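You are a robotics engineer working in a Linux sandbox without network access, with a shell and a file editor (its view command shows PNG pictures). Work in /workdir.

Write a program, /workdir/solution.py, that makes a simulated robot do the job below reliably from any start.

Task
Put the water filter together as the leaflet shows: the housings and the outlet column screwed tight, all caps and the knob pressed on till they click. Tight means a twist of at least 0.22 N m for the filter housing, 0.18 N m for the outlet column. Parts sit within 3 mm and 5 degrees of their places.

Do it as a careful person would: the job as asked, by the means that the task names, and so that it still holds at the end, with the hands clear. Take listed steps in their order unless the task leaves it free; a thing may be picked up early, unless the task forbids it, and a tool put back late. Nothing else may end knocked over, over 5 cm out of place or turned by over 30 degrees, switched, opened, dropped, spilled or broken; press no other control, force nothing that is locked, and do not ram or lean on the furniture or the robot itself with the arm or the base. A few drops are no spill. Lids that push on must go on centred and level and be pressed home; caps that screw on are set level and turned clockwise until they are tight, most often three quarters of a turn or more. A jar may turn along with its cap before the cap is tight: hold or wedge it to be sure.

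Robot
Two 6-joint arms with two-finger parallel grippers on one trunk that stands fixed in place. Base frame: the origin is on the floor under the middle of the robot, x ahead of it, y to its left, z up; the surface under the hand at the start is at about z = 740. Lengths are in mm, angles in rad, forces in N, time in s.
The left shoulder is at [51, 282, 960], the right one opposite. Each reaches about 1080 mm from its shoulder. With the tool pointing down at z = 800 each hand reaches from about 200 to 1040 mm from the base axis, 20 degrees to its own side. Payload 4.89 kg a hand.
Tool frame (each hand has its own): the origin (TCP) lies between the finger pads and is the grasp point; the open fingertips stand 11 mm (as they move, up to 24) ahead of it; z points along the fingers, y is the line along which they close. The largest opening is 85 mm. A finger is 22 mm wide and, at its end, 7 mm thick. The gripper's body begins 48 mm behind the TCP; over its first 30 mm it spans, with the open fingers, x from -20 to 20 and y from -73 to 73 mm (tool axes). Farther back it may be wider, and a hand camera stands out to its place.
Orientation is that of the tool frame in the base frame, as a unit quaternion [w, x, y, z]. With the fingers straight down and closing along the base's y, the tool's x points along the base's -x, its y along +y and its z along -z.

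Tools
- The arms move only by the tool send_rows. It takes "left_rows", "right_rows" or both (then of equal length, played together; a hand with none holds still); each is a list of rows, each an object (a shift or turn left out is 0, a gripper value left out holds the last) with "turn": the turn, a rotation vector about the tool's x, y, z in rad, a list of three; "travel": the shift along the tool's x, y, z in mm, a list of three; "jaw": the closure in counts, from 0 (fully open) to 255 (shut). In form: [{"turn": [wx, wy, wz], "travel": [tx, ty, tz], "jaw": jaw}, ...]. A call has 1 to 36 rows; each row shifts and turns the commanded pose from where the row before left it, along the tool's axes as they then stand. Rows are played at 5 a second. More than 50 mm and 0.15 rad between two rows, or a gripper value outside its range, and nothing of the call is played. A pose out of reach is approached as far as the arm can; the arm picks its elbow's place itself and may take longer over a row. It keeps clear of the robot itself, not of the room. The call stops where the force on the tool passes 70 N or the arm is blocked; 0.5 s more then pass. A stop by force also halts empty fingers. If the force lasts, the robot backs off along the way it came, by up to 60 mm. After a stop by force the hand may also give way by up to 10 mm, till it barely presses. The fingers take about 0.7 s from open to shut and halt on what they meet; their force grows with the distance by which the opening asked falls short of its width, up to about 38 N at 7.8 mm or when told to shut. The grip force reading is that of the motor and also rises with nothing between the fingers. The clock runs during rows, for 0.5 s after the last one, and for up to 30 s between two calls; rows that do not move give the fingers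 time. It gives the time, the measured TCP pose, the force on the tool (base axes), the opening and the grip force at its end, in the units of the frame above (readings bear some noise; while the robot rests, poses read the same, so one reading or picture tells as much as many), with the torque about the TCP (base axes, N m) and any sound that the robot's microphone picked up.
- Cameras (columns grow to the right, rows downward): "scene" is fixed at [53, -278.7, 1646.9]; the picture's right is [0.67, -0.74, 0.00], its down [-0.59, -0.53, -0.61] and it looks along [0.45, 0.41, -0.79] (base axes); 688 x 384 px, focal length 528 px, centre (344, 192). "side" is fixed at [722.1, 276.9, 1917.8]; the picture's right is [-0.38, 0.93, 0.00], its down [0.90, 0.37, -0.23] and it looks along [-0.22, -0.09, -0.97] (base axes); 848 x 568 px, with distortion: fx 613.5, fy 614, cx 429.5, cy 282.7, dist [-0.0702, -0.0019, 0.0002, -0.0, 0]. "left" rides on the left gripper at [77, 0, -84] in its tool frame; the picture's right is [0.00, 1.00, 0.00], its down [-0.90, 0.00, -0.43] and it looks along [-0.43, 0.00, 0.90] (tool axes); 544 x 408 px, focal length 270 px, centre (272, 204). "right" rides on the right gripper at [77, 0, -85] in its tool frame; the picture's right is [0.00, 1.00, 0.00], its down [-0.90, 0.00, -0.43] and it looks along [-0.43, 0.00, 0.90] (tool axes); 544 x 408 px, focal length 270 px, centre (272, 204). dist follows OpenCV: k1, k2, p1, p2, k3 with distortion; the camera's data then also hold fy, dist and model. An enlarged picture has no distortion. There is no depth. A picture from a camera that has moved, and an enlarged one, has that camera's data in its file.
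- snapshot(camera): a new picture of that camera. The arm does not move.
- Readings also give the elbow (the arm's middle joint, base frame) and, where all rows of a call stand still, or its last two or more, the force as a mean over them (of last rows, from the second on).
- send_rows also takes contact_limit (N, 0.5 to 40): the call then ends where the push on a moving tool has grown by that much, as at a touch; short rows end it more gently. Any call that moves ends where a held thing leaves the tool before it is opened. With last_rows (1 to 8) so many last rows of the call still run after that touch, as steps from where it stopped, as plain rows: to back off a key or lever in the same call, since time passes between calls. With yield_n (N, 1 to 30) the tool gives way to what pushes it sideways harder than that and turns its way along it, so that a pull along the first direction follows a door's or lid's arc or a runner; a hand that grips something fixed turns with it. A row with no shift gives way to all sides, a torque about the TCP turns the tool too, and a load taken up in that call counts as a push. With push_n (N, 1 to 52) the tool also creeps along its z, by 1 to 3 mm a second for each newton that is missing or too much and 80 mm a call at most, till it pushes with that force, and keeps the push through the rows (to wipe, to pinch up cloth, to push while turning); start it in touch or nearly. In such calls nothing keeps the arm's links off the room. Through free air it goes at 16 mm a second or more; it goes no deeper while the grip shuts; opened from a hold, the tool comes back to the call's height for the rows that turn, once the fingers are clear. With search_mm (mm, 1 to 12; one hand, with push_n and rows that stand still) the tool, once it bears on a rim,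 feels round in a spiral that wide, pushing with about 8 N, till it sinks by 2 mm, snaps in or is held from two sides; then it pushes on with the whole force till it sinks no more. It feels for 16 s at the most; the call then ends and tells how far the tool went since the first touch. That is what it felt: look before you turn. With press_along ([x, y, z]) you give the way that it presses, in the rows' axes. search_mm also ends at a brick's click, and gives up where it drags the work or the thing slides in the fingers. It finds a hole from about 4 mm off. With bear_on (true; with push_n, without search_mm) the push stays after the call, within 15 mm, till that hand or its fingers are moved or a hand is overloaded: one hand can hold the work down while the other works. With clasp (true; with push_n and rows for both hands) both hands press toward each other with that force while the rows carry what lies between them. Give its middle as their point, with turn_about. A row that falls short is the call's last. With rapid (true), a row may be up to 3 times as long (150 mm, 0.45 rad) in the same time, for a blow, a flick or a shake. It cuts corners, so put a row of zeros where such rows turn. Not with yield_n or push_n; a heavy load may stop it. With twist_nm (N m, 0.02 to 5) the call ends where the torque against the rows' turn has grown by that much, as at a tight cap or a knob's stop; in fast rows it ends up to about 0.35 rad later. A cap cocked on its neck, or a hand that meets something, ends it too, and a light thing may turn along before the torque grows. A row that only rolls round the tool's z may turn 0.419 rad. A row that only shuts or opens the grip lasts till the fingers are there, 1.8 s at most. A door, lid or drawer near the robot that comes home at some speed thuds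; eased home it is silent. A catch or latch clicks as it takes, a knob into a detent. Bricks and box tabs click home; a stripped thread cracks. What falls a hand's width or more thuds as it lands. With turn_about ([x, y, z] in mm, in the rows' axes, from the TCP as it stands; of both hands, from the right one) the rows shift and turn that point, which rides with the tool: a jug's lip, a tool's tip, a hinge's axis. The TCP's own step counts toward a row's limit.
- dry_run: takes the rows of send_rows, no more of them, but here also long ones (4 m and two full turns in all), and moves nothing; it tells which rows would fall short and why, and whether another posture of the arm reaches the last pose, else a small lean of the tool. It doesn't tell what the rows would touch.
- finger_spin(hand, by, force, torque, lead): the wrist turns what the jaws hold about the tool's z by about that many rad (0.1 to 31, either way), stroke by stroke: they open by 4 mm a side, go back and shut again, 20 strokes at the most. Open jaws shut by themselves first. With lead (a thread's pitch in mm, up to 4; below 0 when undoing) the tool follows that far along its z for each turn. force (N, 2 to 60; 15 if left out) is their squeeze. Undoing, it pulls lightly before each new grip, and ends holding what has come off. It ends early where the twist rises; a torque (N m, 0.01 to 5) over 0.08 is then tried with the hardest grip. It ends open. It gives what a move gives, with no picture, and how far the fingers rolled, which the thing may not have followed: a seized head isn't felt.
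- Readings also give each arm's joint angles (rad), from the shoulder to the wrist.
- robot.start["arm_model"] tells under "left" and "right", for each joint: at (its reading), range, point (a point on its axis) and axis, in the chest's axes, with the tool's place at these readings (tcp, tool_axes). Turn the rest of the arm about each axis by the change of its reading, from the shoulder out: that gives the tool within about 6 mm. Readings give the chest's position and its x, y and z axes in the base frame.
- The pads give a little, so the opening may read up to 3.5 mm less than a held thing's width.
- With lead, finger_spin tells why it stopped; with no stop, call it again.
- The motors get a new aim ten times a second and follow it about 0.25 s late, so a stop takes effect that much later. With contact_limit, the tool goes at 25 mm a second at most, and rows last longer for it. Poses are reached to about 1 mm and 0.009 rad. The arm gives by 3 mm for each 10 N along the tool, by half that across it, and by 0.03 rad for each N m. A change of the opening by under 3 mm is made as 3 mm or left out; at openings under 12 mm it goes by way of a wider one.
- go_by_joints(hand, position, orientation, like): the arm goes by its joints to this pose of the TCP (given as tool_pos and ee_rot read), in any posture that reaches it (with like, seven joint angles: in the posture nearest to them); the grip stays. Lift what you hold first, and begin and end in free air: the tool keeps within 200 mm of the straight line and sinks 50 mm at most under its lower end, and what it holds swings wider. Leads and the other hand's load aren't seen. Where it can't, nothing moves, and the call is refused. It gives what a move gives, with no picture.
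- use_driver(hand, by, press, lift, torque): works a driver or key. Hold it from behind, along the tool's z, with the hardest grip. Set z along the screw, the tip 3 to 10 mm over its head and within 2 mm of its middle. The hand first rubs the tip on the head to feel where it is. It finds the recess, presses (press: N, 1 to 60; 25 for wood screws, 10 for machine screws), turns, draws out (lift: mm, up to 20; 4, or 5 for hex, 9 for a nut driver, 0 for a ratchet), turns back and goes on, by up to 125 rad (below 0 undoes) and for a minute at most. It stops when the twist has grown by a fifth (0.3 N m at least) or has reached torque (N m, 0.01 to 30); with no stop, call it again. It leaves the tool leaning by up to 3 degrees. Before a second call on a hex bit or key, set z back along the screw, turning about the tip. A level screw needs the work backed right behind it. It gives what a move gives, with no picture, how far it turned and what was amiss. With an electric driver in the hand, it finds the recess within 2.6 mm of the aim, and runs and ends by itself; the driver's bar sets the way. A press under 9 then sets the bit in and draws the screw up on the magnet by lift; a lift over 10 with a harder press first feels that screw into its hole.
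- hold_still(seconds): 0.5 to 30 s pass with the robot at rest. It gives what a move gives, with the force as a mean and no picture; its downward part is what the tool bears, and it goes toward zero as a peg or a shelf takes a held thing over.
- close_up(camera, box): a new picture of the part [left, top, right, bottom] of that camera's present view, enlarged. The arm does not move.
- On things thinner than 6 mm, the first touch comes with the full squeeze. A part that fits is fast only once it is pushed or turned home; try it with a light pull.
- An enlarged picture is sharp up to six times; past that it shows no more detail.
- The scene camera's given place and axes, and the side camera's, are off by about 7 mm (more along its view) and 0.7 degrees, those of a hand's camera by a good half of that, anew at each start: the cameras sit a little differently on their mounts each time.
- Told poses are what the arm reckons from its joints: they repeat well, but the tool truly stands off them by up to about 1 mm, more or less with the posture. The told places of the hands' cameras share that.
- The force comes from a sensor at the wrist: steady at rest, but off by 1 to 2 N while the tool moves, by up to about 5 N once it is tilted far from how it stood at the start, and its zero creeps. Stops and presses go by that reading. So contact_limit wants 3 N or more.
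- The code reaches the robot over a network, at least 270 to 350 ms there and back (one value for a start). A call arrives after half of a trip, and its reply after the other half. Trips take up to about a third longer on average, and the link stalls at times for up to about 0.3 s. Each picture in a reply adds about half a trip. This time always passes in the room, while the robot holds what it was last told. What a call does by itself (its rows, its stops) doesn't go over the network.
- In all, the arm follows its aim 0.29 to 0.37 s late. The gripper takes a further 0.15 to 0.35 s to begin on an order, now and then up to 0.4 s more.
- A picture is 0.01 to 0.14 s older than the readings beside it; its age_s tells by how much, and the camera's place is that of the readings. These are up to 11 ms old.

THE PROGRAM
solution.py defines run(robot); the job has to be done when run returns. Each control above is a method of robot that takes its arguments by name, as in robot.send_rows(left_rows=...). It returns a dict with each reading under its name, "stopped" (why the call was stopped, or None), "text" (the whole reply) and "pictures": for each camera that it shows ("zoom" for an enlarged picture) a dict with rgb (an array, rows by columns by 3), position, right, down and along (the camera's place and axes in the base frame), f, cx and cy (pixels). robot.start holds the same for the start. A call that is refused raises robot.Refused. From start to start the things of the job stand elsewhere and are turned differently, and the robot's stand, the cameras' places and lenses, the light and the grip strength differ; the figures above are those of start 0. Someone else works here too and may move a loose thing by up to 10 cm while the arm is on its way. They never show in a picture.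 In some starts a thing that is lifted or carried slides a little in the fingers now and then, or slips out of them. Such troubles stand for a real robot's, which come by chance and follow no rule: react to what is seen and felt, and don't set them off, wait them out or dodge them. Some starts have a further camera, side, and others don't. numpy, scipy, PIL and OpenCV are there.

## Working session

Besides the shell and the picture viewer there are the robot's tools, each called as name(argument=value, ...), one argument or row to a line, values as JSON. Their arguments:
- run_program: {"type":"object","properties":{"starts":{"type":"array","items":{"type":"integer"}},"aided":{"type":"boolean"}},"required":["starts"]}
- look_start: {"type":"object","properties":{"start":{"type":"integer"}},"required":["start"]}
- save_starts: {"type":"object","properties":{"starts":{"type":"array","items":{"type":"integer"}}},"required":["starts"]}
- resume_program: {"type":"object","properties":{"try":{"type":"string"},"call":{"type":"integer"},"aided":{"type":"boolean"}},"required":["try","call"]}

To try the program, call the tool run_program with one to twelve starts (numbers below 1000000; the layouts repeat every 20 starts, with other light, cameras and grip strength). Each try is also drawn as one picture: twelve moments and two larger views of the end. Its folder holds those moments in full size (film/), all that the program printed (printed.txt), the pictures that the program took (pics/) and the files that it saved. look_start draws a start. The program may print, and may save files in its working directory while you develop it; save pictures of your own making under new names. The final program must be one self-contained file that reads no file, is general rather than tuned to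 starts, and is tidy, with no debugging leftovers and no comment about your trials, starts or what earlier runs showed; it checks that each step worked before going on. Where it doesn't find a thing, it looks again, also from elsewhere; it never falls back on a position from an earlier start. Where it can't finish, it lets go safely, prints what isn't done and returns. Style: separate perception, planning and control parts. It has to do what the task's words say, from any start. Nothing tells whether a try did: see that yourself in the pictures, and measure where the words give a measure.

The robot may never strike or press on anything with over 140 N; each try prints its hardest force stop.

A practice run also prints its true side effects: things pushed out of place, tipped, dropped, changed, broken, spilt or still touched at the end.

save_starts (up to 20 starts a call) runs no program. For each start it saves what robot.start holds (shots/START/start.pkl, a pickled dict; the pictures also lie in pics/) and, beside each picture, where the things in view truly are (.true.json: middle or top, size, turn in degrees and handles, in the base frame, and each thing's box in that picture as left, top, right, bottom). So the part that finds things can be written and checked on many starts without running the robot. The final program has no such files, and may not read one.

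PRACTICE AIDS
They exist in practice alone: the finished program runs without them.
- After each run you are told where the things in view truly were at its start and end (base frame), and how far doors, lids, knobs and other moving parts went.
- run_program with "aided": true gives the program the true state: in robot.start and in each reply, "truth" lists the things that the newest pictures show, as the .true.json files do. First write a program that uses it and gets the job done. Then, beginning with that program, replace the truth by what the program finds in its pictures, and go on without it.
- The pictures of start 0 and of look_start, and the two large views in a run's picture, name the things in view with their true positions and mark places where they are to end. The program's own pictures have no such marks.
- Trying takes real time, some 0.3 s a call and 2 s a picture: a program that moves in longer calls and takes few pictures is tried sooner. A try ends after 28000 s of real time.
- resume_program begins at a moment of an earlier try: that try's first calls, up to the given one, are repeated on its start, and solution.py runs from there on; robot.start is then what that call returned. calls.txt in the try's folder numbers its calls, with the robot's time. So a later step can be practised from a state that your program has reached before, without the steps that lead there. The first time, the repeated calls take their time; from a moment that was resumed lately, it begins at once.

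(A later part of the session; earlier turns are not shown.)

```bash
cd /workdir && wc -l src/*.py dev/*.py && ls runs | tail -30
```

```text
   101 src/00_head.py
   122 src/10_solids.py
   181 src/12_kit.py
    39 src/14_hand.py
   184 src/20_vision.py
    98 src/22_colour.py
   262 src/24_survey.py
    80 src/26_measure.py
    67 src/28_scene.py
    88 src/30_arm.py
   403 src/32_plan.py
   125 src/40_control.py
   467 src/50_job.py
    13 src/90_run.py
    27 dev/c1.py
    39 dev/cal0.py
    35 dev/cal1.py
    13 dev/d1.py
    12 dev/d2.py
    70 dev/drop.py
    39 dev/e1.py
    23 dev/e10.py
     7 dev/e11.py
    28 dev/e2.py
    24 dev/e3.py
    27 dev/e4.py
    19 dev/e5.py
    12 dev/e6.py
    22 dev/e7.py
    19 dev/e8.py
    10 dev/e9.py
     8 dev/ed.py
    74 dev/exp_arm.py
    12 dev/h1.py
    10 dev/h2.py
    29 dev/h3.py
    14 dev/h4.py
    19 dev/k1.py
    14 dev/k2.py
    12 dev/lib.py
    16 dev/load.py
   105 dev/log.py
    20 dev/m1.py
    36 dev/m2.py
    31 dev/meas.py
    47 dev/mini.py
    16 dev/montage.py
    15 dev/o1.py
    27 dev/o2.py
    33 dev/p1.py
    48 dev/p2.py
    12 dev/p3.py
    12 dev/q1.py
    17 dev/res.py
     6 dev/resume.py
    47 dev/s1.py
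    23 dev/s2.py
    15 dev/stat.py
    17 dev/top.py
    26 dev/v0.py
  3417 total
023_start4
024_start1
024_start10
024_start3
024_start4
024_start5
024_start6
024_start7
024_start8
024_start9
025_start11
025_start12
025_start13
025_start14
025_start15
025_start16
025_start17
025_start18
025_start19
025_start7
026_start0
026_start1
026_start11
026_start12
026_start16
026_start18
026_start2
026_start4
026_start6
026_start9
```

```bash
cd /workdir && cat src/00_head.py src/10_solids.py src/12_kit.py src/14_hand.py
```

```text
"""Puts the water filter together as its leaflet shows.

The file has four parts: the kit's geometry, perception, planning and control.
Lengths are in mm and angles in rad, in the robot's base frame unless said otherwise.
"""
import contextlib
import functools
import itertools
import math
from dataclasses import dataclass, field, replace

import cv2
import numpy as np
from scipy import ndimage
from scipy.optimize import least_squares
from scipy.spatial.transform import Rotation

TABLE_Z = 740.0
UP = np.array([0.0, 0.0, 1.0])
DOWN = np.diag([-1.0, 1.0, -1.0])
HANDS = ("left", "right")


def unit(v):
    v = np.asarray(v, float)
    return v / np.linalg.norm(v, axis=-1, keepdims=True)


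def dot(a, b):
    return (a * b).sum(-1)


def turn(vector):
    return Rotation.from_rotvec(vector).as_matrix()


def turn_of(matrix):
    return Rotation.from_matrix(matrix).as_rotvec()


def heading(yaw):
    return np.array([math.cos(yaw), math.sin(yaw), 0.0])


def yaw_of(v):
    return math.atan2(v[1], v[0])


def wrap(angle):
    return (angle + math.pi) % (2 * math.pi) - math.pi


def at_height(p, z):
    return np.array([p[0], p[1], z], float)


def flat_distance(a, b):
    return math.hypot(a[0] - b[0], a[1] - b[1])


def turn_onto(a, b):
    """The least rotation that takes direction a to direction b."""
    axis = np.cross(a, b)
    sine = np.linalg.norm(axis)
    if sine < 1e-9:
        other = UP if abs(a[2]) < 0.9 else heading(0)
        return np.eye(3) if a @ b > 0 else turn(math.pi * unit(np.cross(a, other)))
    return turn(axis / sine * math.atan2(sine, a @ b))


@dataclass
class Pose:
    p: np.ndarray
    R: np.ndarray = field(default_factory=lambda: np.eye(3))

    def __matmul__(self, other):
        return Pose(self.p + self.R @ other.p, self.R @ other.R)

    def inverse(self):
        return Pose(-self.R.T @ self.p, self.R.T)

    def to_world(self, points):
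        return np.asarray(points, float) @ self.R.T + self.p

    def to_local(self, points):
        return (np.asarray(points, float) - self.p) @ self.R

    def shifted(self, by):
        return Pose(self.p + by, self.R)

    @property
    def axis(self):
        return self.R[:, 2]

    @property
    def lean(self):
        return math.acos(np.clip(self.R[2, 2], -1, 1))


def angle_between(a, b):
    return float(np.linalg.norm(turn_of(a.R @ b.R.T)))


# ======================================================================================
# Geometry: solids, the kit and the hand
# ======================================================================================

def circle(radius, height, count):
    angles = np.linspace(0, 2 * math.pi, count, endpoint=False)
    return np.stack([radius * np.cos(angles), radius * np.sin(angles), np.full(count, height)], 1)


@dataclass
class Round:
    """A turned piece about its own z. Outline points are (radius, height), from the foot up.

    rims are the circles that show as edges; squash narrows a soft piece along its y; a clear piece
    hides nothing of its own part.
    """
    outline: tuple
    bore: float = 0.0
    rims: tuple = ()
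    at: Pose = field(default_factory=lambda: Pose(np.zeros(3)))
    sides: bool = True
    squash: float = 1.0
    clear: bool = False

    @property
    def radius(self):
        return max(r for r, _ in self.outline)

    @property
    def span(self):
        return self.outline[0][1], self.outline[-1][1]

    @property
    def sphere(self):
        low, high = self.span
        return UP * (low + high) / 2, math.hypot(self.radius, (high - low) / 2)

    @property
    def corners(self):
        return np.concatenate([circle(r, h, 24) for r, h in self.outline])

    def distance(self, q):
        radii, heights = zip(*self.outline)
        r = np.hypot(q[..., 0], q[..., 1] / self.squash)
        across = r - np.interp(q[..., 2], heights, radii)
        if self.bore:
            across = np.maximum(across, self.bore - r)
        along = np.maximum(heights[0] - q[..., 2], q[..., 2] - heights[-1])
        outside = np.hypot(np.maximum(across, 0), np.maximum(along, 0))
        return outside + np.minimum(np.maximum(across, along), 0)

    def edges(self, eye, step):
        """Points and tangents of the rims and of the side outlines as seen from eye."""
        points, tangents = [np.zeros((0, 3))], [np.zeros((0, 3))]
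        for r, h in self.rims:
            points.append(circle(r, h, max(10, int(2 * math.pi * r / step))))
            tangents.append(np.cross(UP, points[-1]) / r)
        away = math.hypot(eye[0], eye[1])
        for (r0, h0), (r1, h1) in zip(self.outline, self.outline[1:]):
            if not self.sides or r0 != r1 or away < 1.3 * r0 or h1 - h0 < 3:
                continue
            sight = math.hypot(away, eye[2] - (h0 + h1) / 2)
            heights = np.linspace(h0 + 0.5, h1 - 0.5, max(2, int((h1 - h0) * away / sight / step)))
            for side in (-1, 1):
                foot = r0 * heading(yaw_of(eye) + side * math.acos(r0 / away))
                points.append(foot + heights[:, None] * UP)
                tangents.append(np.tile(UP, (len(heights), 1)))
        scale = np.array([1.0, self.squash, 1.0])
        return np.concatenate(points) * scale, np.concatenate(tangents) * scale


@dataclass
class Block:
    """A box about its own origin."""
    half: np.ndarray
    at: Pose

    @property
    def sphere(self):
        return np.zeros(3), float(np.linalg.norm(self.half))

    @property
    def corners(self):
        return self.half * list(itertools.product((-1, 1), repeat=3))

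    def distance(self, q):
        out = np.abs(q) - self.half
        return np.linalg.norm(np.maximum(out, 0), axis=-1) + np.minimum(out.max(-1), 0)


def block(xs, ys, zs):
    bounds = np.array([sorted(xs), sorted(ys), sorted(zs)], float)
    return Block((bounds[:, 1] - bounds[:, 0]) / 2, Pose(bounds.mean(1)))


def rod(start, end, radius, sides=True):
    along = np.array(end, float) - start
    outline = ((radius, 0.0), (radius, float(np.linalg.norm(along))))
    return Round(outline, at=Pose(np.array(start, float), turn_onto(UP, unit(along))), sides=sides)


def placed(pieces, pose):
    return [replace(piece, at=pose @ piece.at) for piece in pieces]


def distance_to(pieces, points, limit=60.0):
    """Signed distance of points from the nearest piece, cut off at limit."""
    flat = points.reshape(-1, 3)
    nearest = np.full(len(flat), float(limit))
    low, high = flat.min(0, initial=np.inf), flat.max(0, initial=-np.inf)
    for piece in pieces:
        centre, radius = piece.sphere
        centre = piece.at.to_world(centre)
        if (np.maximum(low - centre, centre - high) > radius + limit).any():
            continue
        offset = flat - centre
        near = np.einsum("ij,ij->i", offset, offset) < (radius + limit) ** 2
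        if near.any():
            nearest[near] = np.minimum(nearest[near], piece.distance(piece.at.to_local(flat[near])))
    return nearest.reshape(points.shape[:-1])


def chamfered(radius, foot, top, chamfer, bore=0.0, rims=(), at=(0.0, 0.0, 0.0)):
    outline = ((radius, foot), (radius, top - chamfer), (radius - chamfer, top))
    return Round(outline, bore, outline + tuple(rims), Pose(np.array(at, float)))


def ring(radius, bore, height):
    outline = ((radius, 0.0), (radius, height))
    return Round(outline, bore, outline + ((bore, 0.0), (bore, height)))


def spout_model():
    path = [(16, 0, 10), (22, 0, 11.5), (57.5, 0, 33.5), (67, 0, 34.5), (81, 0, 30), (87, 0, 19), (88, 0, 12)]
    arm = [rod(a, b, 5.0, sides=math.dist(a, b) > 12) for a, b in zip(path, path[1:])]
    return [ring(16.0, 7.5, 20.0)] + arm + [rod((88, 0, 12), (88, 0, 0), 6.0, sides=False)]


@dataclass(frozen=True)
class Patch:
    """A stretch of a part that shows in one colour."""
    colour: str
    radius: float
    low: float
    high: float
    bore: float = 0.0

    @property
    def stands_out(self):
        return self.colour != "mirror"


@dataclass(eq=False)
class Kind:
    """A kind of part, upright with its foot at the origin.

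    width is what the fingers close on, aside how far from the axis they do so, and tips how far over
    the foot they end. A soft part is held with a slight squash. rest is the height of the foot in the
    kit, holder the reach and height of what it stands in there. socket is the radius of a cap's hole.
    """
    name: str
    count: int
    model: list
    patches: tuple
    width: float
    tips: float
    aside: float = 0.0
    squash: float = 0.0
    rest: float = 0.0
    holder: tuple = ()
    socket: float = 0.0

    @property
    def radius(self):
        return self.model[0].radius

    @property
    def height(self):
        return max(piece.span[1] for piece in self.model if not piece.at.p.any())

    @property
    def is_ring(self):
        return self.height < self.radius / 2


def cap(name, count, colour, radius, height, chamfer, socket):
    return Kind(name, count, [chamfered(radius, 0.0, height, chamfer)], (Patch(colour, radius, 0.0, height),),
                2 * radius, 4.0, socket=socket)


def cartridge(name, colour):
    body = chamfered(20.0, 0.0, 72.0, 1.0, 6.6, ((8.0, 72.0), (6.6, 70.6)))
    return Kind(name, 1, [body], (Patch(colour, 20.0, 0.0, 72.0),), 40.0, 46.0)


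INLET_CAP = cap("inlet cap", 1, "green", 10.0, 18.0, 2.0, 5.5)
RETAINER = cap("retainer cap", 3, "blue", 14.5, 16.5, 1.5, 6.5)
KNOB = cap("knob", 1, "black", 15.0, 20.0, 3.0, 7.5)
CARTRIDGES = (cartridge("sediment cartridge", "white"), cartridge("carbon cartridge", "black"),
              cartridge("resin cartridge", "yellow"))
SEAL = Kind("seal", 3, [ring(28.6, 24.2, 5.0)], (Patch("black", 28.6, 0.0, 5.0, 24.2),),
            6.4, 2.0, aside=26.2, rest=16.0, holder=(68.0, 8.0))
WASHER = Kind("outlet washer", 1, [ring(14.0, 6.4, 5.0)], (Patch("red", 14.0, 0.0, 5.0, 6.4),),
              28.0, -1.0, squash=2.3, rest=16.0, holder=(68.0, 8.0))
RISER = Kind("riser pipe", 3, [chamfered(6.0, 0.0, 100.0, 1.0, 3.9, ((3.9, 100.0), (6.0, 90.0), (6.0, 97.0)))],
             (Patch("bluish", 6.0, 90.0, 97.0), Patch("white", 6.0, 25.0, 89.0)),
             12.0, 74.0, rest=8.0, holder=(40.0, 32.0))
HOUSING = Kind("housing", 3, [ring(28.4, 24.7, 18.0), Round(((27.5, 18.0), (27.5, 111.0), (24.5, 114.0)),
                                                            rims=((26.8, 113.0),), clear=True)],
               (Patch("blue", 28.6, 0.0, 18.0), Patch("clear", 27.5, 20.0, 111.0)), 57.0, 88.0)
COLUMN = Kind("outlet column", 1, [chamfered(13.0, 0.0, 115.0, 0.6), chamfered(6.9, 115.0, 146.0, 1.0)],
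              (Patch("yellow", 6.9, 115.0, 146.0), Patch("mirror", 13.0, 0.0, 105.0)), 26.5, 93.0)
SPOUT = Kind("spout", 1, spout_model(), (Patch("chrome", 16.0, 0.0, 20.0, 7.5),), 32.0, 3.0)
KINDS = (HOUSING, *CARTRIDGES, SEAL, WASHER, COLUMN, RISER, RETAINER, INLET_CAP, KNOB, SPOUT)

# The base's own frame: the origin is on the table under its middle, x runs from IN to OUT.
DECK, BOSS_TOP = 32.0, 49.0
INLET_X, BOSS_X, OUTLET_X = -160.0, (-100.0, -14.0, 72.0), 146.0
SLAB = block((-180, 180), (-50, 50), (0, DECK))
BOSSES = [chamfered(23.9, DECK, BOSS_TOP, 1.2, 6.15, ((7.35, BOSS_TOP), (6.15, 47.8)), (x, 0, 0)) for x in BOSS_X]
STUDS = [chamfered(4.9, DECK, 44.0, 1.0, at=(INLET_X, 0, 0)), chamfered(5.8, DECK, 49.0, 1.1, at=(OUTLET_X, 0, 0))]
BASE_MODEL = BOSSES + STUDS


@dataclass(eq=False)
class Part:
    """A part at its last known pose; score tells how much it looked like its kind."""
    kind: Kind
    pose: Pose
    score: float = 1.0

    @property
    def pieces(self):
        return placed(self.kind.model, self.pose)

    @property
    def middle(self):
        return self.pose.to_world(UP * self.kind.height / 2)

    @property
    def level(self):
        """The height of its lowest point over the table."""
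        lean = self.pose.lean
        return (self.middle[2] - TABLE_Z - abs(math.cos(lean)) * self.kind.height / 2
                - math.sin(lean) * self.kind.radius)


def upright(point, height=0.0, yaw=0.0):
    return Pose(at_height(point, TABLE_Z + height), turn(UP * yaw))


def resting(kind, point, lean, yaw=0.0, level=0.0):
    """The pose of a part with its middle over the point and its top leaning toward yaw."""
    rotation = turn(UP * yaw) @ turn((0.0, lean, 0.0))
    rise = abs(math.cos(lean)) * kind.height / 2 + abs(math.sin(lean)) * kind.radius
    return Pose(at_height(point, TABLE_Z + level + rise) - rotation[:, 2] * kind.height / 2, rotation)


@dataclass(eq=False)
class Step:
    """One step of the leaflet: which part goes where along the base, and how it is fixed.

    The heights are those of the part's foot over the table: where it meets the guide that takes it,
    how far it sinks while it is held and lightly pushed, and where it ends. lead and torque belong
    to threads.
    """
    kind: Kind
    x: float
    guide: Round
    entry: float
    rest: float
    seat: float
    fixing: str
    lead: float = 0.0
    torque: float = 0.0

    @property
    def is_pierced(self):
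        """Whether the guide stands out of the seated part's top."""
        return self.entry > self.seat + self.kind.height


def leaflet_steps():
    inlet, outlet = STUDS
    risers = [chamfered(6.0, 122.0, 134.0, 1.0, 3.9, ((3.9, 134.0), (6.0, 131.0)), (x, 0, 0)) for x in BOSS_X]
    pin = chamfered(6.9, 172.5, 183.0, 1.0, at=(OUTLET_X, 0, 0))
    steps = [Step(INLET_CAP, INLET_X, inlet, 44.0, 36.0, DECK, "snap")]
    steps += [Step(SEAL, x, boss, BOSS_TOP, 47.0, DECK, "drop") for x, boss in zip(BOSS_X, BOSSES)]
    steps += [Step(RISER, x, boss, BOSS_TOP, 34.0, 34.0, "slide") for x, boss in zip(BOSS_X, BOSSES)]
    steps += [Step(kind, x, riser, 134.0, BOSS_TOP, BOSS_TOP, "slide") for kind, x, riser in zip(CARTRIDGES, BOSS_X, risers)]
    steps += [Step(RETAINER, x, riser, 134.0, 126.0, 121.4, "snap") for x, riser in zip(BOSS_X, risers)]
    steps += [Step(HOUSING, x, boss, BOSS_TOP, 43.4, 37.0, "screw", 2.3, 0.36) for x, boss in zip(BOSS_X, BOSSES)]
    return steps + [Step(WASHER, OUTLET_X, outlet, 49.0, 43.0, DECK, "drop"),
                    Step(COLUMN, OUTLET_X, outlet, 49.0, 45.0, 37.0, "screw", 1.45, 0.30),
                    Step(SPOUT, OUTLET_X, pin, 183.0, 152.0, 152.0, "slide"),
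                    Step(KNOB, OUTLET_X, pin, 183.0, 176.0, 172.3, "snap")]


def seat_pose(base, step, height):
    """Where the step's part stands at that height; its x points to the base's labelled side."""
    return base @ Pose(np.array([step.x, 0.0, height]), turn(-UP * math.pi / 2))


FULL_OPENING = 85.0
LENS_F, PICTURE_SIZE = 270.5, np.array([544.0, 408.0])
CAMERA = Pose(np.array([77.0, 0.0, -84.5]), np.array([[0.0, -0.902, -0.432], [1.0, 0.0, 0.0], [0.0, -0.432, 0.902]]))


def tip_reach(opening):
    """How far the fingertips stand ahead of the TCP."""
    return float(np.interp(opening, (0, 15, 32, 45, 58, 72, 85), (24.1, 24.3, 23.2, 21.7, 19.5, 15.8, 11.0)))


def hand_model(opening):
    """The gripper in its tool frame: four blocks for the fingers, then links, body and camera."""
    half, tip = opening / 2, tip_reach(opening)
    pieces = [block((-11, 11), (side * half, side * (half + thick)), (tip - back, tip - front))
              for side in (-1, 1) for thick, back, front in ((7.5, 8, 0), (13, 38, 6))]
    pieces += [block((-14, 14), (side * half, side * (half + 34)), (tip - 58, tip - 36)) for side in (-1, 1)]
    knuckles = 64 + 0.13 * opening
    pieces += [block((-20, 20), (-knuckles, knuckles), (-90, min(tip - 58, -44))),
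               block((-54, 38), (-38, 38), (-150, -85)),
               block((38, 98), (-18, 18), (-125, -80))]
    return pieces


def skin(pieces, spacing=11.0):
    """Points on the surfaces of the pieces."""
    points = []
    for piece in pieces:
        if isinstance(piece, Block):
            axes = [np.linspace(-h, h, max(2, math.ceil(2 * h / spacing) + 1)) for h in piece.half]
            grid = np.stack(np.meshgrid(*axes), -1).reshape(-1, 3)
            local = grid[(np.abs(grid) >= piece.half - 1e-6).any(1)]
        else:
            low, high = piece.span
            heights = np.linspace(low, high, max(2, math.ceil((high - low) / spacing) + 1))
            local = np.concatenate([circle(piece.radius, h, max(8, int(7 * piece.radius / spacing))) for h in heights])
        points.append(piece.at.to_world(local))
    return np.concatenate(points)
```

```bash
cd /workdir && cat src/20_vision.py src/22_colour.py
```

```text
# ======================================================================================
# Perception: pictures, and fitting the kit's solids to their edges
# ======================================================================================

LEAST_SUPPORT, SURE_SUPPORT = 0.3, 0.55
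FINE_BLUR = 1.2


def sample(image, uv, border=cv2.BORDER_REPLICATE):
    """Bilinear values of an image at pixel positions of any shape."""
    flat = uv.reshape(-1, 2).astype(np.float32)
    count = len(flat)
    grid = np.resize(flat, (max(1, -(-count // 1024)), 1024, 2))
    values = cv2.remap(image, grid[..., 0], grid[..., 1], cv2.INTER_LINEAR, borderMode=border)
    return values.reshape((-1,) + image.shape[2:])[:count].reshape(uv.shape[:-1] + image.shape[2:])


class View:
    """A hand camera's picture. told is the camera's reported pose, pose the corrected one."""

    def __init__(self, picture, hand, correction, hand_pieces=()):
        axes = np.array([picture["right"], picture["down"], picture["along"]], float).T
        self.told = Pose(np.array(picture["position"], float), Rotation.from_matrix(axes).as_matrix())
        self.pose = self.told @ correction
        self.hand, self.hand_pieces = hand, list(hand_pieces)
        self.rgb = np.asarray(picture["rgb"])
        self.f = float(picture["f"])
        self.centre = np.array([picture["cx"], picture["cy"]], float) - 0.5
        self.size = np.array(self.rgb.shape[1::-1])
        self._gradients = {}

    def project(self, points, pose=None):
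        q = (pose or self.pose).to_local(points)
        return self.centre + self.f * q[..., :2] / np.maximum(q[..., 2:], 1.0)

    def contains(self, uv, margin=3):
        return ((uv >= margin) & (uv <= self.size - 1 - margin)).all(-1)

    def pixel_size(self, point):
        return max(self.pose.to_local(point)[2], 20.0) / self.f

    def gradients(self, blur):
        """Colour gradients (rows, columns, 3) along u and v, in units of their noise."""
        if blur not in self._gradients:
            smooth = cv2.GaussianBlur(np.sqrt(self.rgb.astype(np.float32) + 6), (0, 0), blur)
            gu, gv = cv2.Sobel(smooth, -1, 1, 0, ksize=1), cv2.Sobel(smooth, -1, 0, 1, ksize=1)
            noise = np.median(np.linalg.norm(gu[::3, ::3], axis=2)) + 0.03 / blur
            self._gradients = {key: kept for key, kept in self._gradients.items() if key == FINE_BLUR}
            self._gradients[blur] = gu / noise, gv / noise
        return self._gradients[blur]

    def hidden(self, points, pieces, margin):
        """Which points are out of sight behind the pieces."""
        toward = self.pose.p - points
        length = np.linalg.norm(toward, axis=1, keepdims=True)
        steps = np.r_[np.arange(1.0, 9.0, 1.0), np.arange(10.0, length.max(initial=12.0) - 15, 2.5)]
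        steps = steps[steps > 4 * margin]
        ray = points[:, None] + np.minimum(steps[None, :], length - 15)[..., None] * (toward / length)[:, None]
        return (distance_to(pieces, ray, limit=margin + 1) < margin).any(1)

    def outline(self, pieces, others=(), step_px=5.0):
        """The visible edge points of the pieces, and their tangents."""
        points, tangents = [], []
        for piece in pieces:
            step = step_px * self.pixel_size(piece.at.to_world(piece.sphere[0]))
            p, t = piece.edges(piece.at.to_local(self.pose.p), step)
            points.append(piece.at.to_world(p))
            tangents.append(t @ piece.at.R.T)
        points, tangents = np.concatenate(points), np.concatenate(tangents)
        keep = self.contains(self.project(points))
        keep[keep] = ~self.hidden(points[keep], [piece for piece in pieces if not piece.clear], -0.1)
        keep[keep] = ~self.hidden(points[keep], list(others) + self.hand_pieces, 0.3)
        return points[keep], tangents[keep]

    def normals(self, points, tangents):
        uv = self.project(points)
        along = unit(self.project(points + 0.1 * tangents) - uv + 1e-9)
        return uv, np.stack([along[:, 1], -along[:, 0]], 1)

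    def edge_strength(self, uv, normals, blur, smear=(0.0,)):
        """How strongly the colour changes along the normals and not across them."""
        gu, gv = self.gradients(blur)
        nu, nv = normals[..., :1], normals[..., 1:]
        tangents = np.concatenate([-nv, nu], -1)
        du = sum(sample(gu, uv + s * tangents) for s in smear) / len(smear)
        dv = sum(sample(gv, uv + s * tangents) for s in smear) / len(smear)
        along = np.linalg.norm(du * nu + dv * nv, axis=-1)
        across = np.linalg.norm(dv * nu - du * nv, axis=-1)
        return np.maximum(along - across, 0) * self.contains(uv, 1)

    def best_shift(self, points, tangents, reach_px):
        """The shift in the picture that lays the edge points best on edges, and its score."""
        stride = max(1, len(points) // 150)
        uv, normals = self.normals(points[::stride], tangents[::stride])
        shift, score = np.zeros(2), 0.0
        spacing = max(1.0, round(reach_px / 14))
        for reach, step in ((reach_px, spacing), (1.5 * spacing, max(0.5, spacing / 3))):
            line = step * np.arange(-math.ceil(reach / step), math.ceil(reach / step) + 1)
            shifts = shift + np.stack(np.meshgrid(line, line), -1).reshape(-1, 2)
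            strength = self.edge_strength(uv + shifts[:, None], normals[None], max(FINE_BLUR, round(0.7 * step, 1)))
            scores = (strength / (strength + 8)).mean(1)
            shift, score = shifts[scores.argmax()], scores.max()
        return shift, score

    def match_edges(self, points, tangents, window):
        """For each point the nearest clear edge along its normal: pixel, normal and weight."""
        uv, normals = self.normals(points, tangents)
        offsets = np.arange(-window - 0.5, window + 0.51, 0.5)
        lines = uv[:, None] + offsets[None, :, None] * normals[:, None]
        strength = self.edge_strength(lines, normals[:, None], FINE_BLUR, (-2.0, 0.0, 2.0))
        before, here, after = strength[:, :-2], strength[:, 1:-1], strength[:, 2:]
        peaks = here * (here >= before) * (here > after) * np.exp(-0.5 * (offsets[1:-1] / window) ** 2)
        rows, best = np.arange(len(uv)), peaks.argmax(1)
        a, b, c = before[rows, best], here[rows, best], after[rows, best]
        found = offsets[1:-1][best] + 0.25 * np.clip((c - a) / np.maximum(2 * b - a - c, 1e-6), -1, 1)
        weight = np.clip((b - 1.5) / 5, 0, 1) * (peaks[rows, best] > 0)
        return uv + found[:, None] * normals, normals, weight


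@dataclass
class Fit:
    """A fitted pose, the share of its outline that lies on edges, and its size against the model's."""
    pose: Pose
    support: float = 0.0
    scale: float = 1.0


def solve_motion(fit, guess, sigma, frame, sightings, noise):
    """One step toward the fit that lays model points on their matched edges.

    sigma tells how far its place, turn and size may differ from the guess.
    """
    pose = fit.pose
    offset = np.r_[frame.T @ (pose.p - guess.p), frame.T @ turn_of(pose.R @ guess.R.T), fit.scale - 1]
    normal_matrix, gradient = np.diag(1 / sigma ** 2), -offset / sigma ** 2
    for view, points, spokes, (edges, normals, weight) in sightings:
        uv = view.project(points)
        error = dot(edges - uv, normals)
        moves = [*frame.T, *(np.cross(axis, points - pose.p) for axis in frame.T), spokes]
        slope = np.stack([dot(view.project(points + 1e-3 * move) - uv, normals) / 1e-3 for move in moves], 1)
        weight = weight / (1 + (error / noise) ** 2) / 0.5 ** 2 * min(1.0, 60 / max(len(points), 1))
        normal_matrix += slope.T @ (slope * weight[:, None])
        gradient += slope.T @ (error * weight)
    step = np.linalg.solve(normal_matrix, gradient)
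    return Fit(Pose(pose.p + frame @ step[:3], turn(frame @ step[3:6]) @ pose.R), 0.0, fit.scale + step[6])


def fit_solid(views, model, guesses, sigma, reach, others=(), frame=np.eye(3), size_sigma=0.005):
    """Fit a rigid model to the edges in the views.

    The best of the guesses, shifted by up to reach mm in the first view, is refined; sigma holds
    how freely it moves along and about the axes of frame. others may hide it.
    """
    sigma = np.maximum(np.r_[sigma, size_sigma], 1e-5)
    first, best = views[0], None
    for guess in guesses:
        points, tangents = first.outline(placed(model, guess), others)
        if len(points) >= 8:
            shift, score = first.best_shift(points, tangents, reach / first.pixel_size(points.mean(0)))
            if best is None or score > best[0]:
                best = score, guess, points, shift
    if best is None:
        return Fit(guesses[0])
    _, guess, points, shift = best
    fit, local = Fit(guess), np.tile(guess.to_local(points), (2, 1))
    centre = local.mean(0)
    aims = np.tile(first.project(points) + shift, (2, 1)), np.repeat(np.eye(2), len(points), 0), 0.05 + 0 * local[:, 0]
    for _ in range(2):
        fit = solve_motion(fit, guess, sigma, frame, [(first, fit.pose.to_world(local), 0 * local, aims)], 1e4)

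    def sighting(view, local, tangents, window):
        points = fit.pose.to_world(centre + fit.scale * (local - centre))
        return view, points, (local - centre) @ fit.pose.R.T, view.match_edges(points, tangents @ fit.pose.R.T, window)

    for window, rounds in ((4.0, 2), (2.5, 3), (1.5, 3)):
        outlines = [(view, *view.outline(placed(model, fit.pose), others)) for view in views]
        outlines = [(view, fit.pose.to_local(p), t @ fit.pose.R) for view, p, t in outlines if len(p)]
        for _ in range(rounds):
            fit = solve_motion(fit, guess, sigma, frame, [sighting(*o, window) for o in outlines], window / 2)
    if outlines:
        fit.support = float(np.concatenate([sighting(*o, 1.5)[3][2] for o in outlines]).mean())
    return fit


# --------------------------------------------------------------------------------------
# Perception: colours, and telling a part by its looks
# --------------------------------------------------------------------------------------

def ramp(value, zero, one):
    return np.clip((value - zero) / (one - zero), 0, 1)


def tones(rgb):
    """Greenness, warmth and lightness of each pixel, on a log scale."""
    log = np.log(cv2.GaussianBlur(rgb.astype(np.float32), (0, 0), 0.8) + 8)
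    return log[..., 1] - (log[..., 0] + log[..., 2]) / 2, log[..., 0] - log[..., 2], log.mean(2)


def table_tone(views):
    """Greenness and warmth of the table top as one camera shows it."""
    green, warm, light = (np.concatenate([t[::3, ::3].ravel() for t in group])
                          for group in zip(*(tones(view.rgb) for view in views)))
    chosen = (light > np.percentile(light, 45)) & (green > np.percentile(green, 70))
    return np.median(green[chosen]), np.median(warm[chosen])


def colour_masks(view, tone):
    """For each named colour how well each pixel matches it, judged against the table's tone."""
    green, warm, light = tones(view.rgb)
    green, warm = green - tone[0], warm - tone[1]
    table = ramp(np.hypot(green / 0.03, warm / 0.12), 1.9, 0.9)
    bare = light[table > 0.9]
    light = light - (np.median(bare) if bare.size > 5000 else np.percentile(light, 70))
    grey = ramp(green, -0.025, -0.055) * ramp(green, -0.2, -0.14) * ramp(np.abs(warm), 0.3, 0.2)
    shaded = ramp(np.hypot((green - 0.035) / 0.03, (warm - 0.12) / 0.12), 1.9, 0.9) * ramp(light, -0.3, -0.5)
    table = np.maximum(table * ramp(light, -1.2, -0.9), shaded * ramp(light, -1.4, -1.1))
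    masks = {
        "table": table,
        "blue": ramp(warm, -0.4, -0.65),
        "bluish": ramp(warm, -0.15, -0.3) * ramp(green, -0.03, -0.07),
        "clear": ramp(warm, -0.08, -0.18) * ramp(green, -0.1, -0.07) * ramp(warm, -0.65, -0.4),
        "green": ramp(green, 0.12, 0.25) * ramp(np.abs(warm), 0.6, 0.4),
        "yellow": ramp(warm, 0.4, 0.8) * ramp(green, -0.02, 0.1),
        "red": ramp(warm, 0.3, 0.6) * ramp(green, -0.15, -0.25),
        "black": grey * ramp(light, -0.45, -1.05),
        "white": grey * ramp(light, -0.65, -0.3) * ramp(warm, -0.09, -0.04),
        "chrome": ramp(np.hypot(green / 0.03, warm / 0.07), 0.8, 1.7) * ramp(light, -1.4, -1.1)
        * ramp(np.abs(warm - 0.1), 0.3, 0.2) * ramp(green, 0.02, 0.0),
    }
    masks["mirror"] = np.maximum(masks["chrome"], ramp(np.hypot(green / 0.08, warm / 0.25), 1.5, 1.0))
    return {name: mask.astype(np.float16) for name, mask in masks.items()}


def silhouette(view, pieces):
    """1 for the pixels that the pieces cover."""
    total = np.zeros(view.rgb.shape[:2], np.uint8)

    def filled(points):
        mask = np.zeros_like(total)
        points = points[view.pose.to_local(points)[:, 2] > 8]
        if len(points):
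            cv2.fillConvexPoly(mask, cv2.convexHull((8 * view.project(points)).round().astype(np.int32)), 1, shift=3)
        return mask

    for piece in pieces:
        mask = filled(piece.at.to_world(piece.corners))
        if isinstance(piece, Round) and piece.bore:
            foot, top = (filled(piece.at.to_world(circle(piece.bore, h, 24))) for h in piece.span)
            mask &= 1 - (foot & top)
        total |= mask
    return total


def widened(mask, pixels):
    return cv2.distanceTransform(1 - mask, cv2.DIST_L2, 3) <= pixels


def unhidden(view, pieces):
    return ~widened(silhouette(view, pieces), 3 * view.f / LENS_F)


def jointly(scores):
    return np.prod(np.maximum(scores, 0), axis=0) ** (1 / len(scores))


def likeness(part, views, masks, clear):
    """How well the part's colours fill its outline, and end there, in the views' clear pixels."""
    sums = np.zeros((len(part.kind.patches), 4))
    for view, colours, usable in zip(views, masks, clear):
        pixel = view.pixel_size(part.middle)
        whole = silhouette(view, part.pieces)
        beyond = usable & ~widened(whole, 1.0 + 1.5 / pixel)
        for row, patch in zip(sums, part.kind.patches):
            piece = Round(((patch.radius, patch.low), (patch.radius, patch.high)), patch.bore, at=part.pose)
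            area = whole if len(sums) == 1 else silhouette(view, [piece])
            inside, around = (area > 0) & usable, widened(area, 7.0 / pixel) & beyond
            colour = np.float32(colours[patch.colour])
            row += np.array([colour[inside].sum(), inside.sum(), colour[around].sum(), around.sum()]) * pixel ** 2
    stands_out = np.array([patch.stands_out for patch in part.kind.patches])
    return float(jointly(sums[:, 0] / (sums[:, 1] + 10) - stands_out * sums[:, 2] / (sums[:, 3] + 10)))
```

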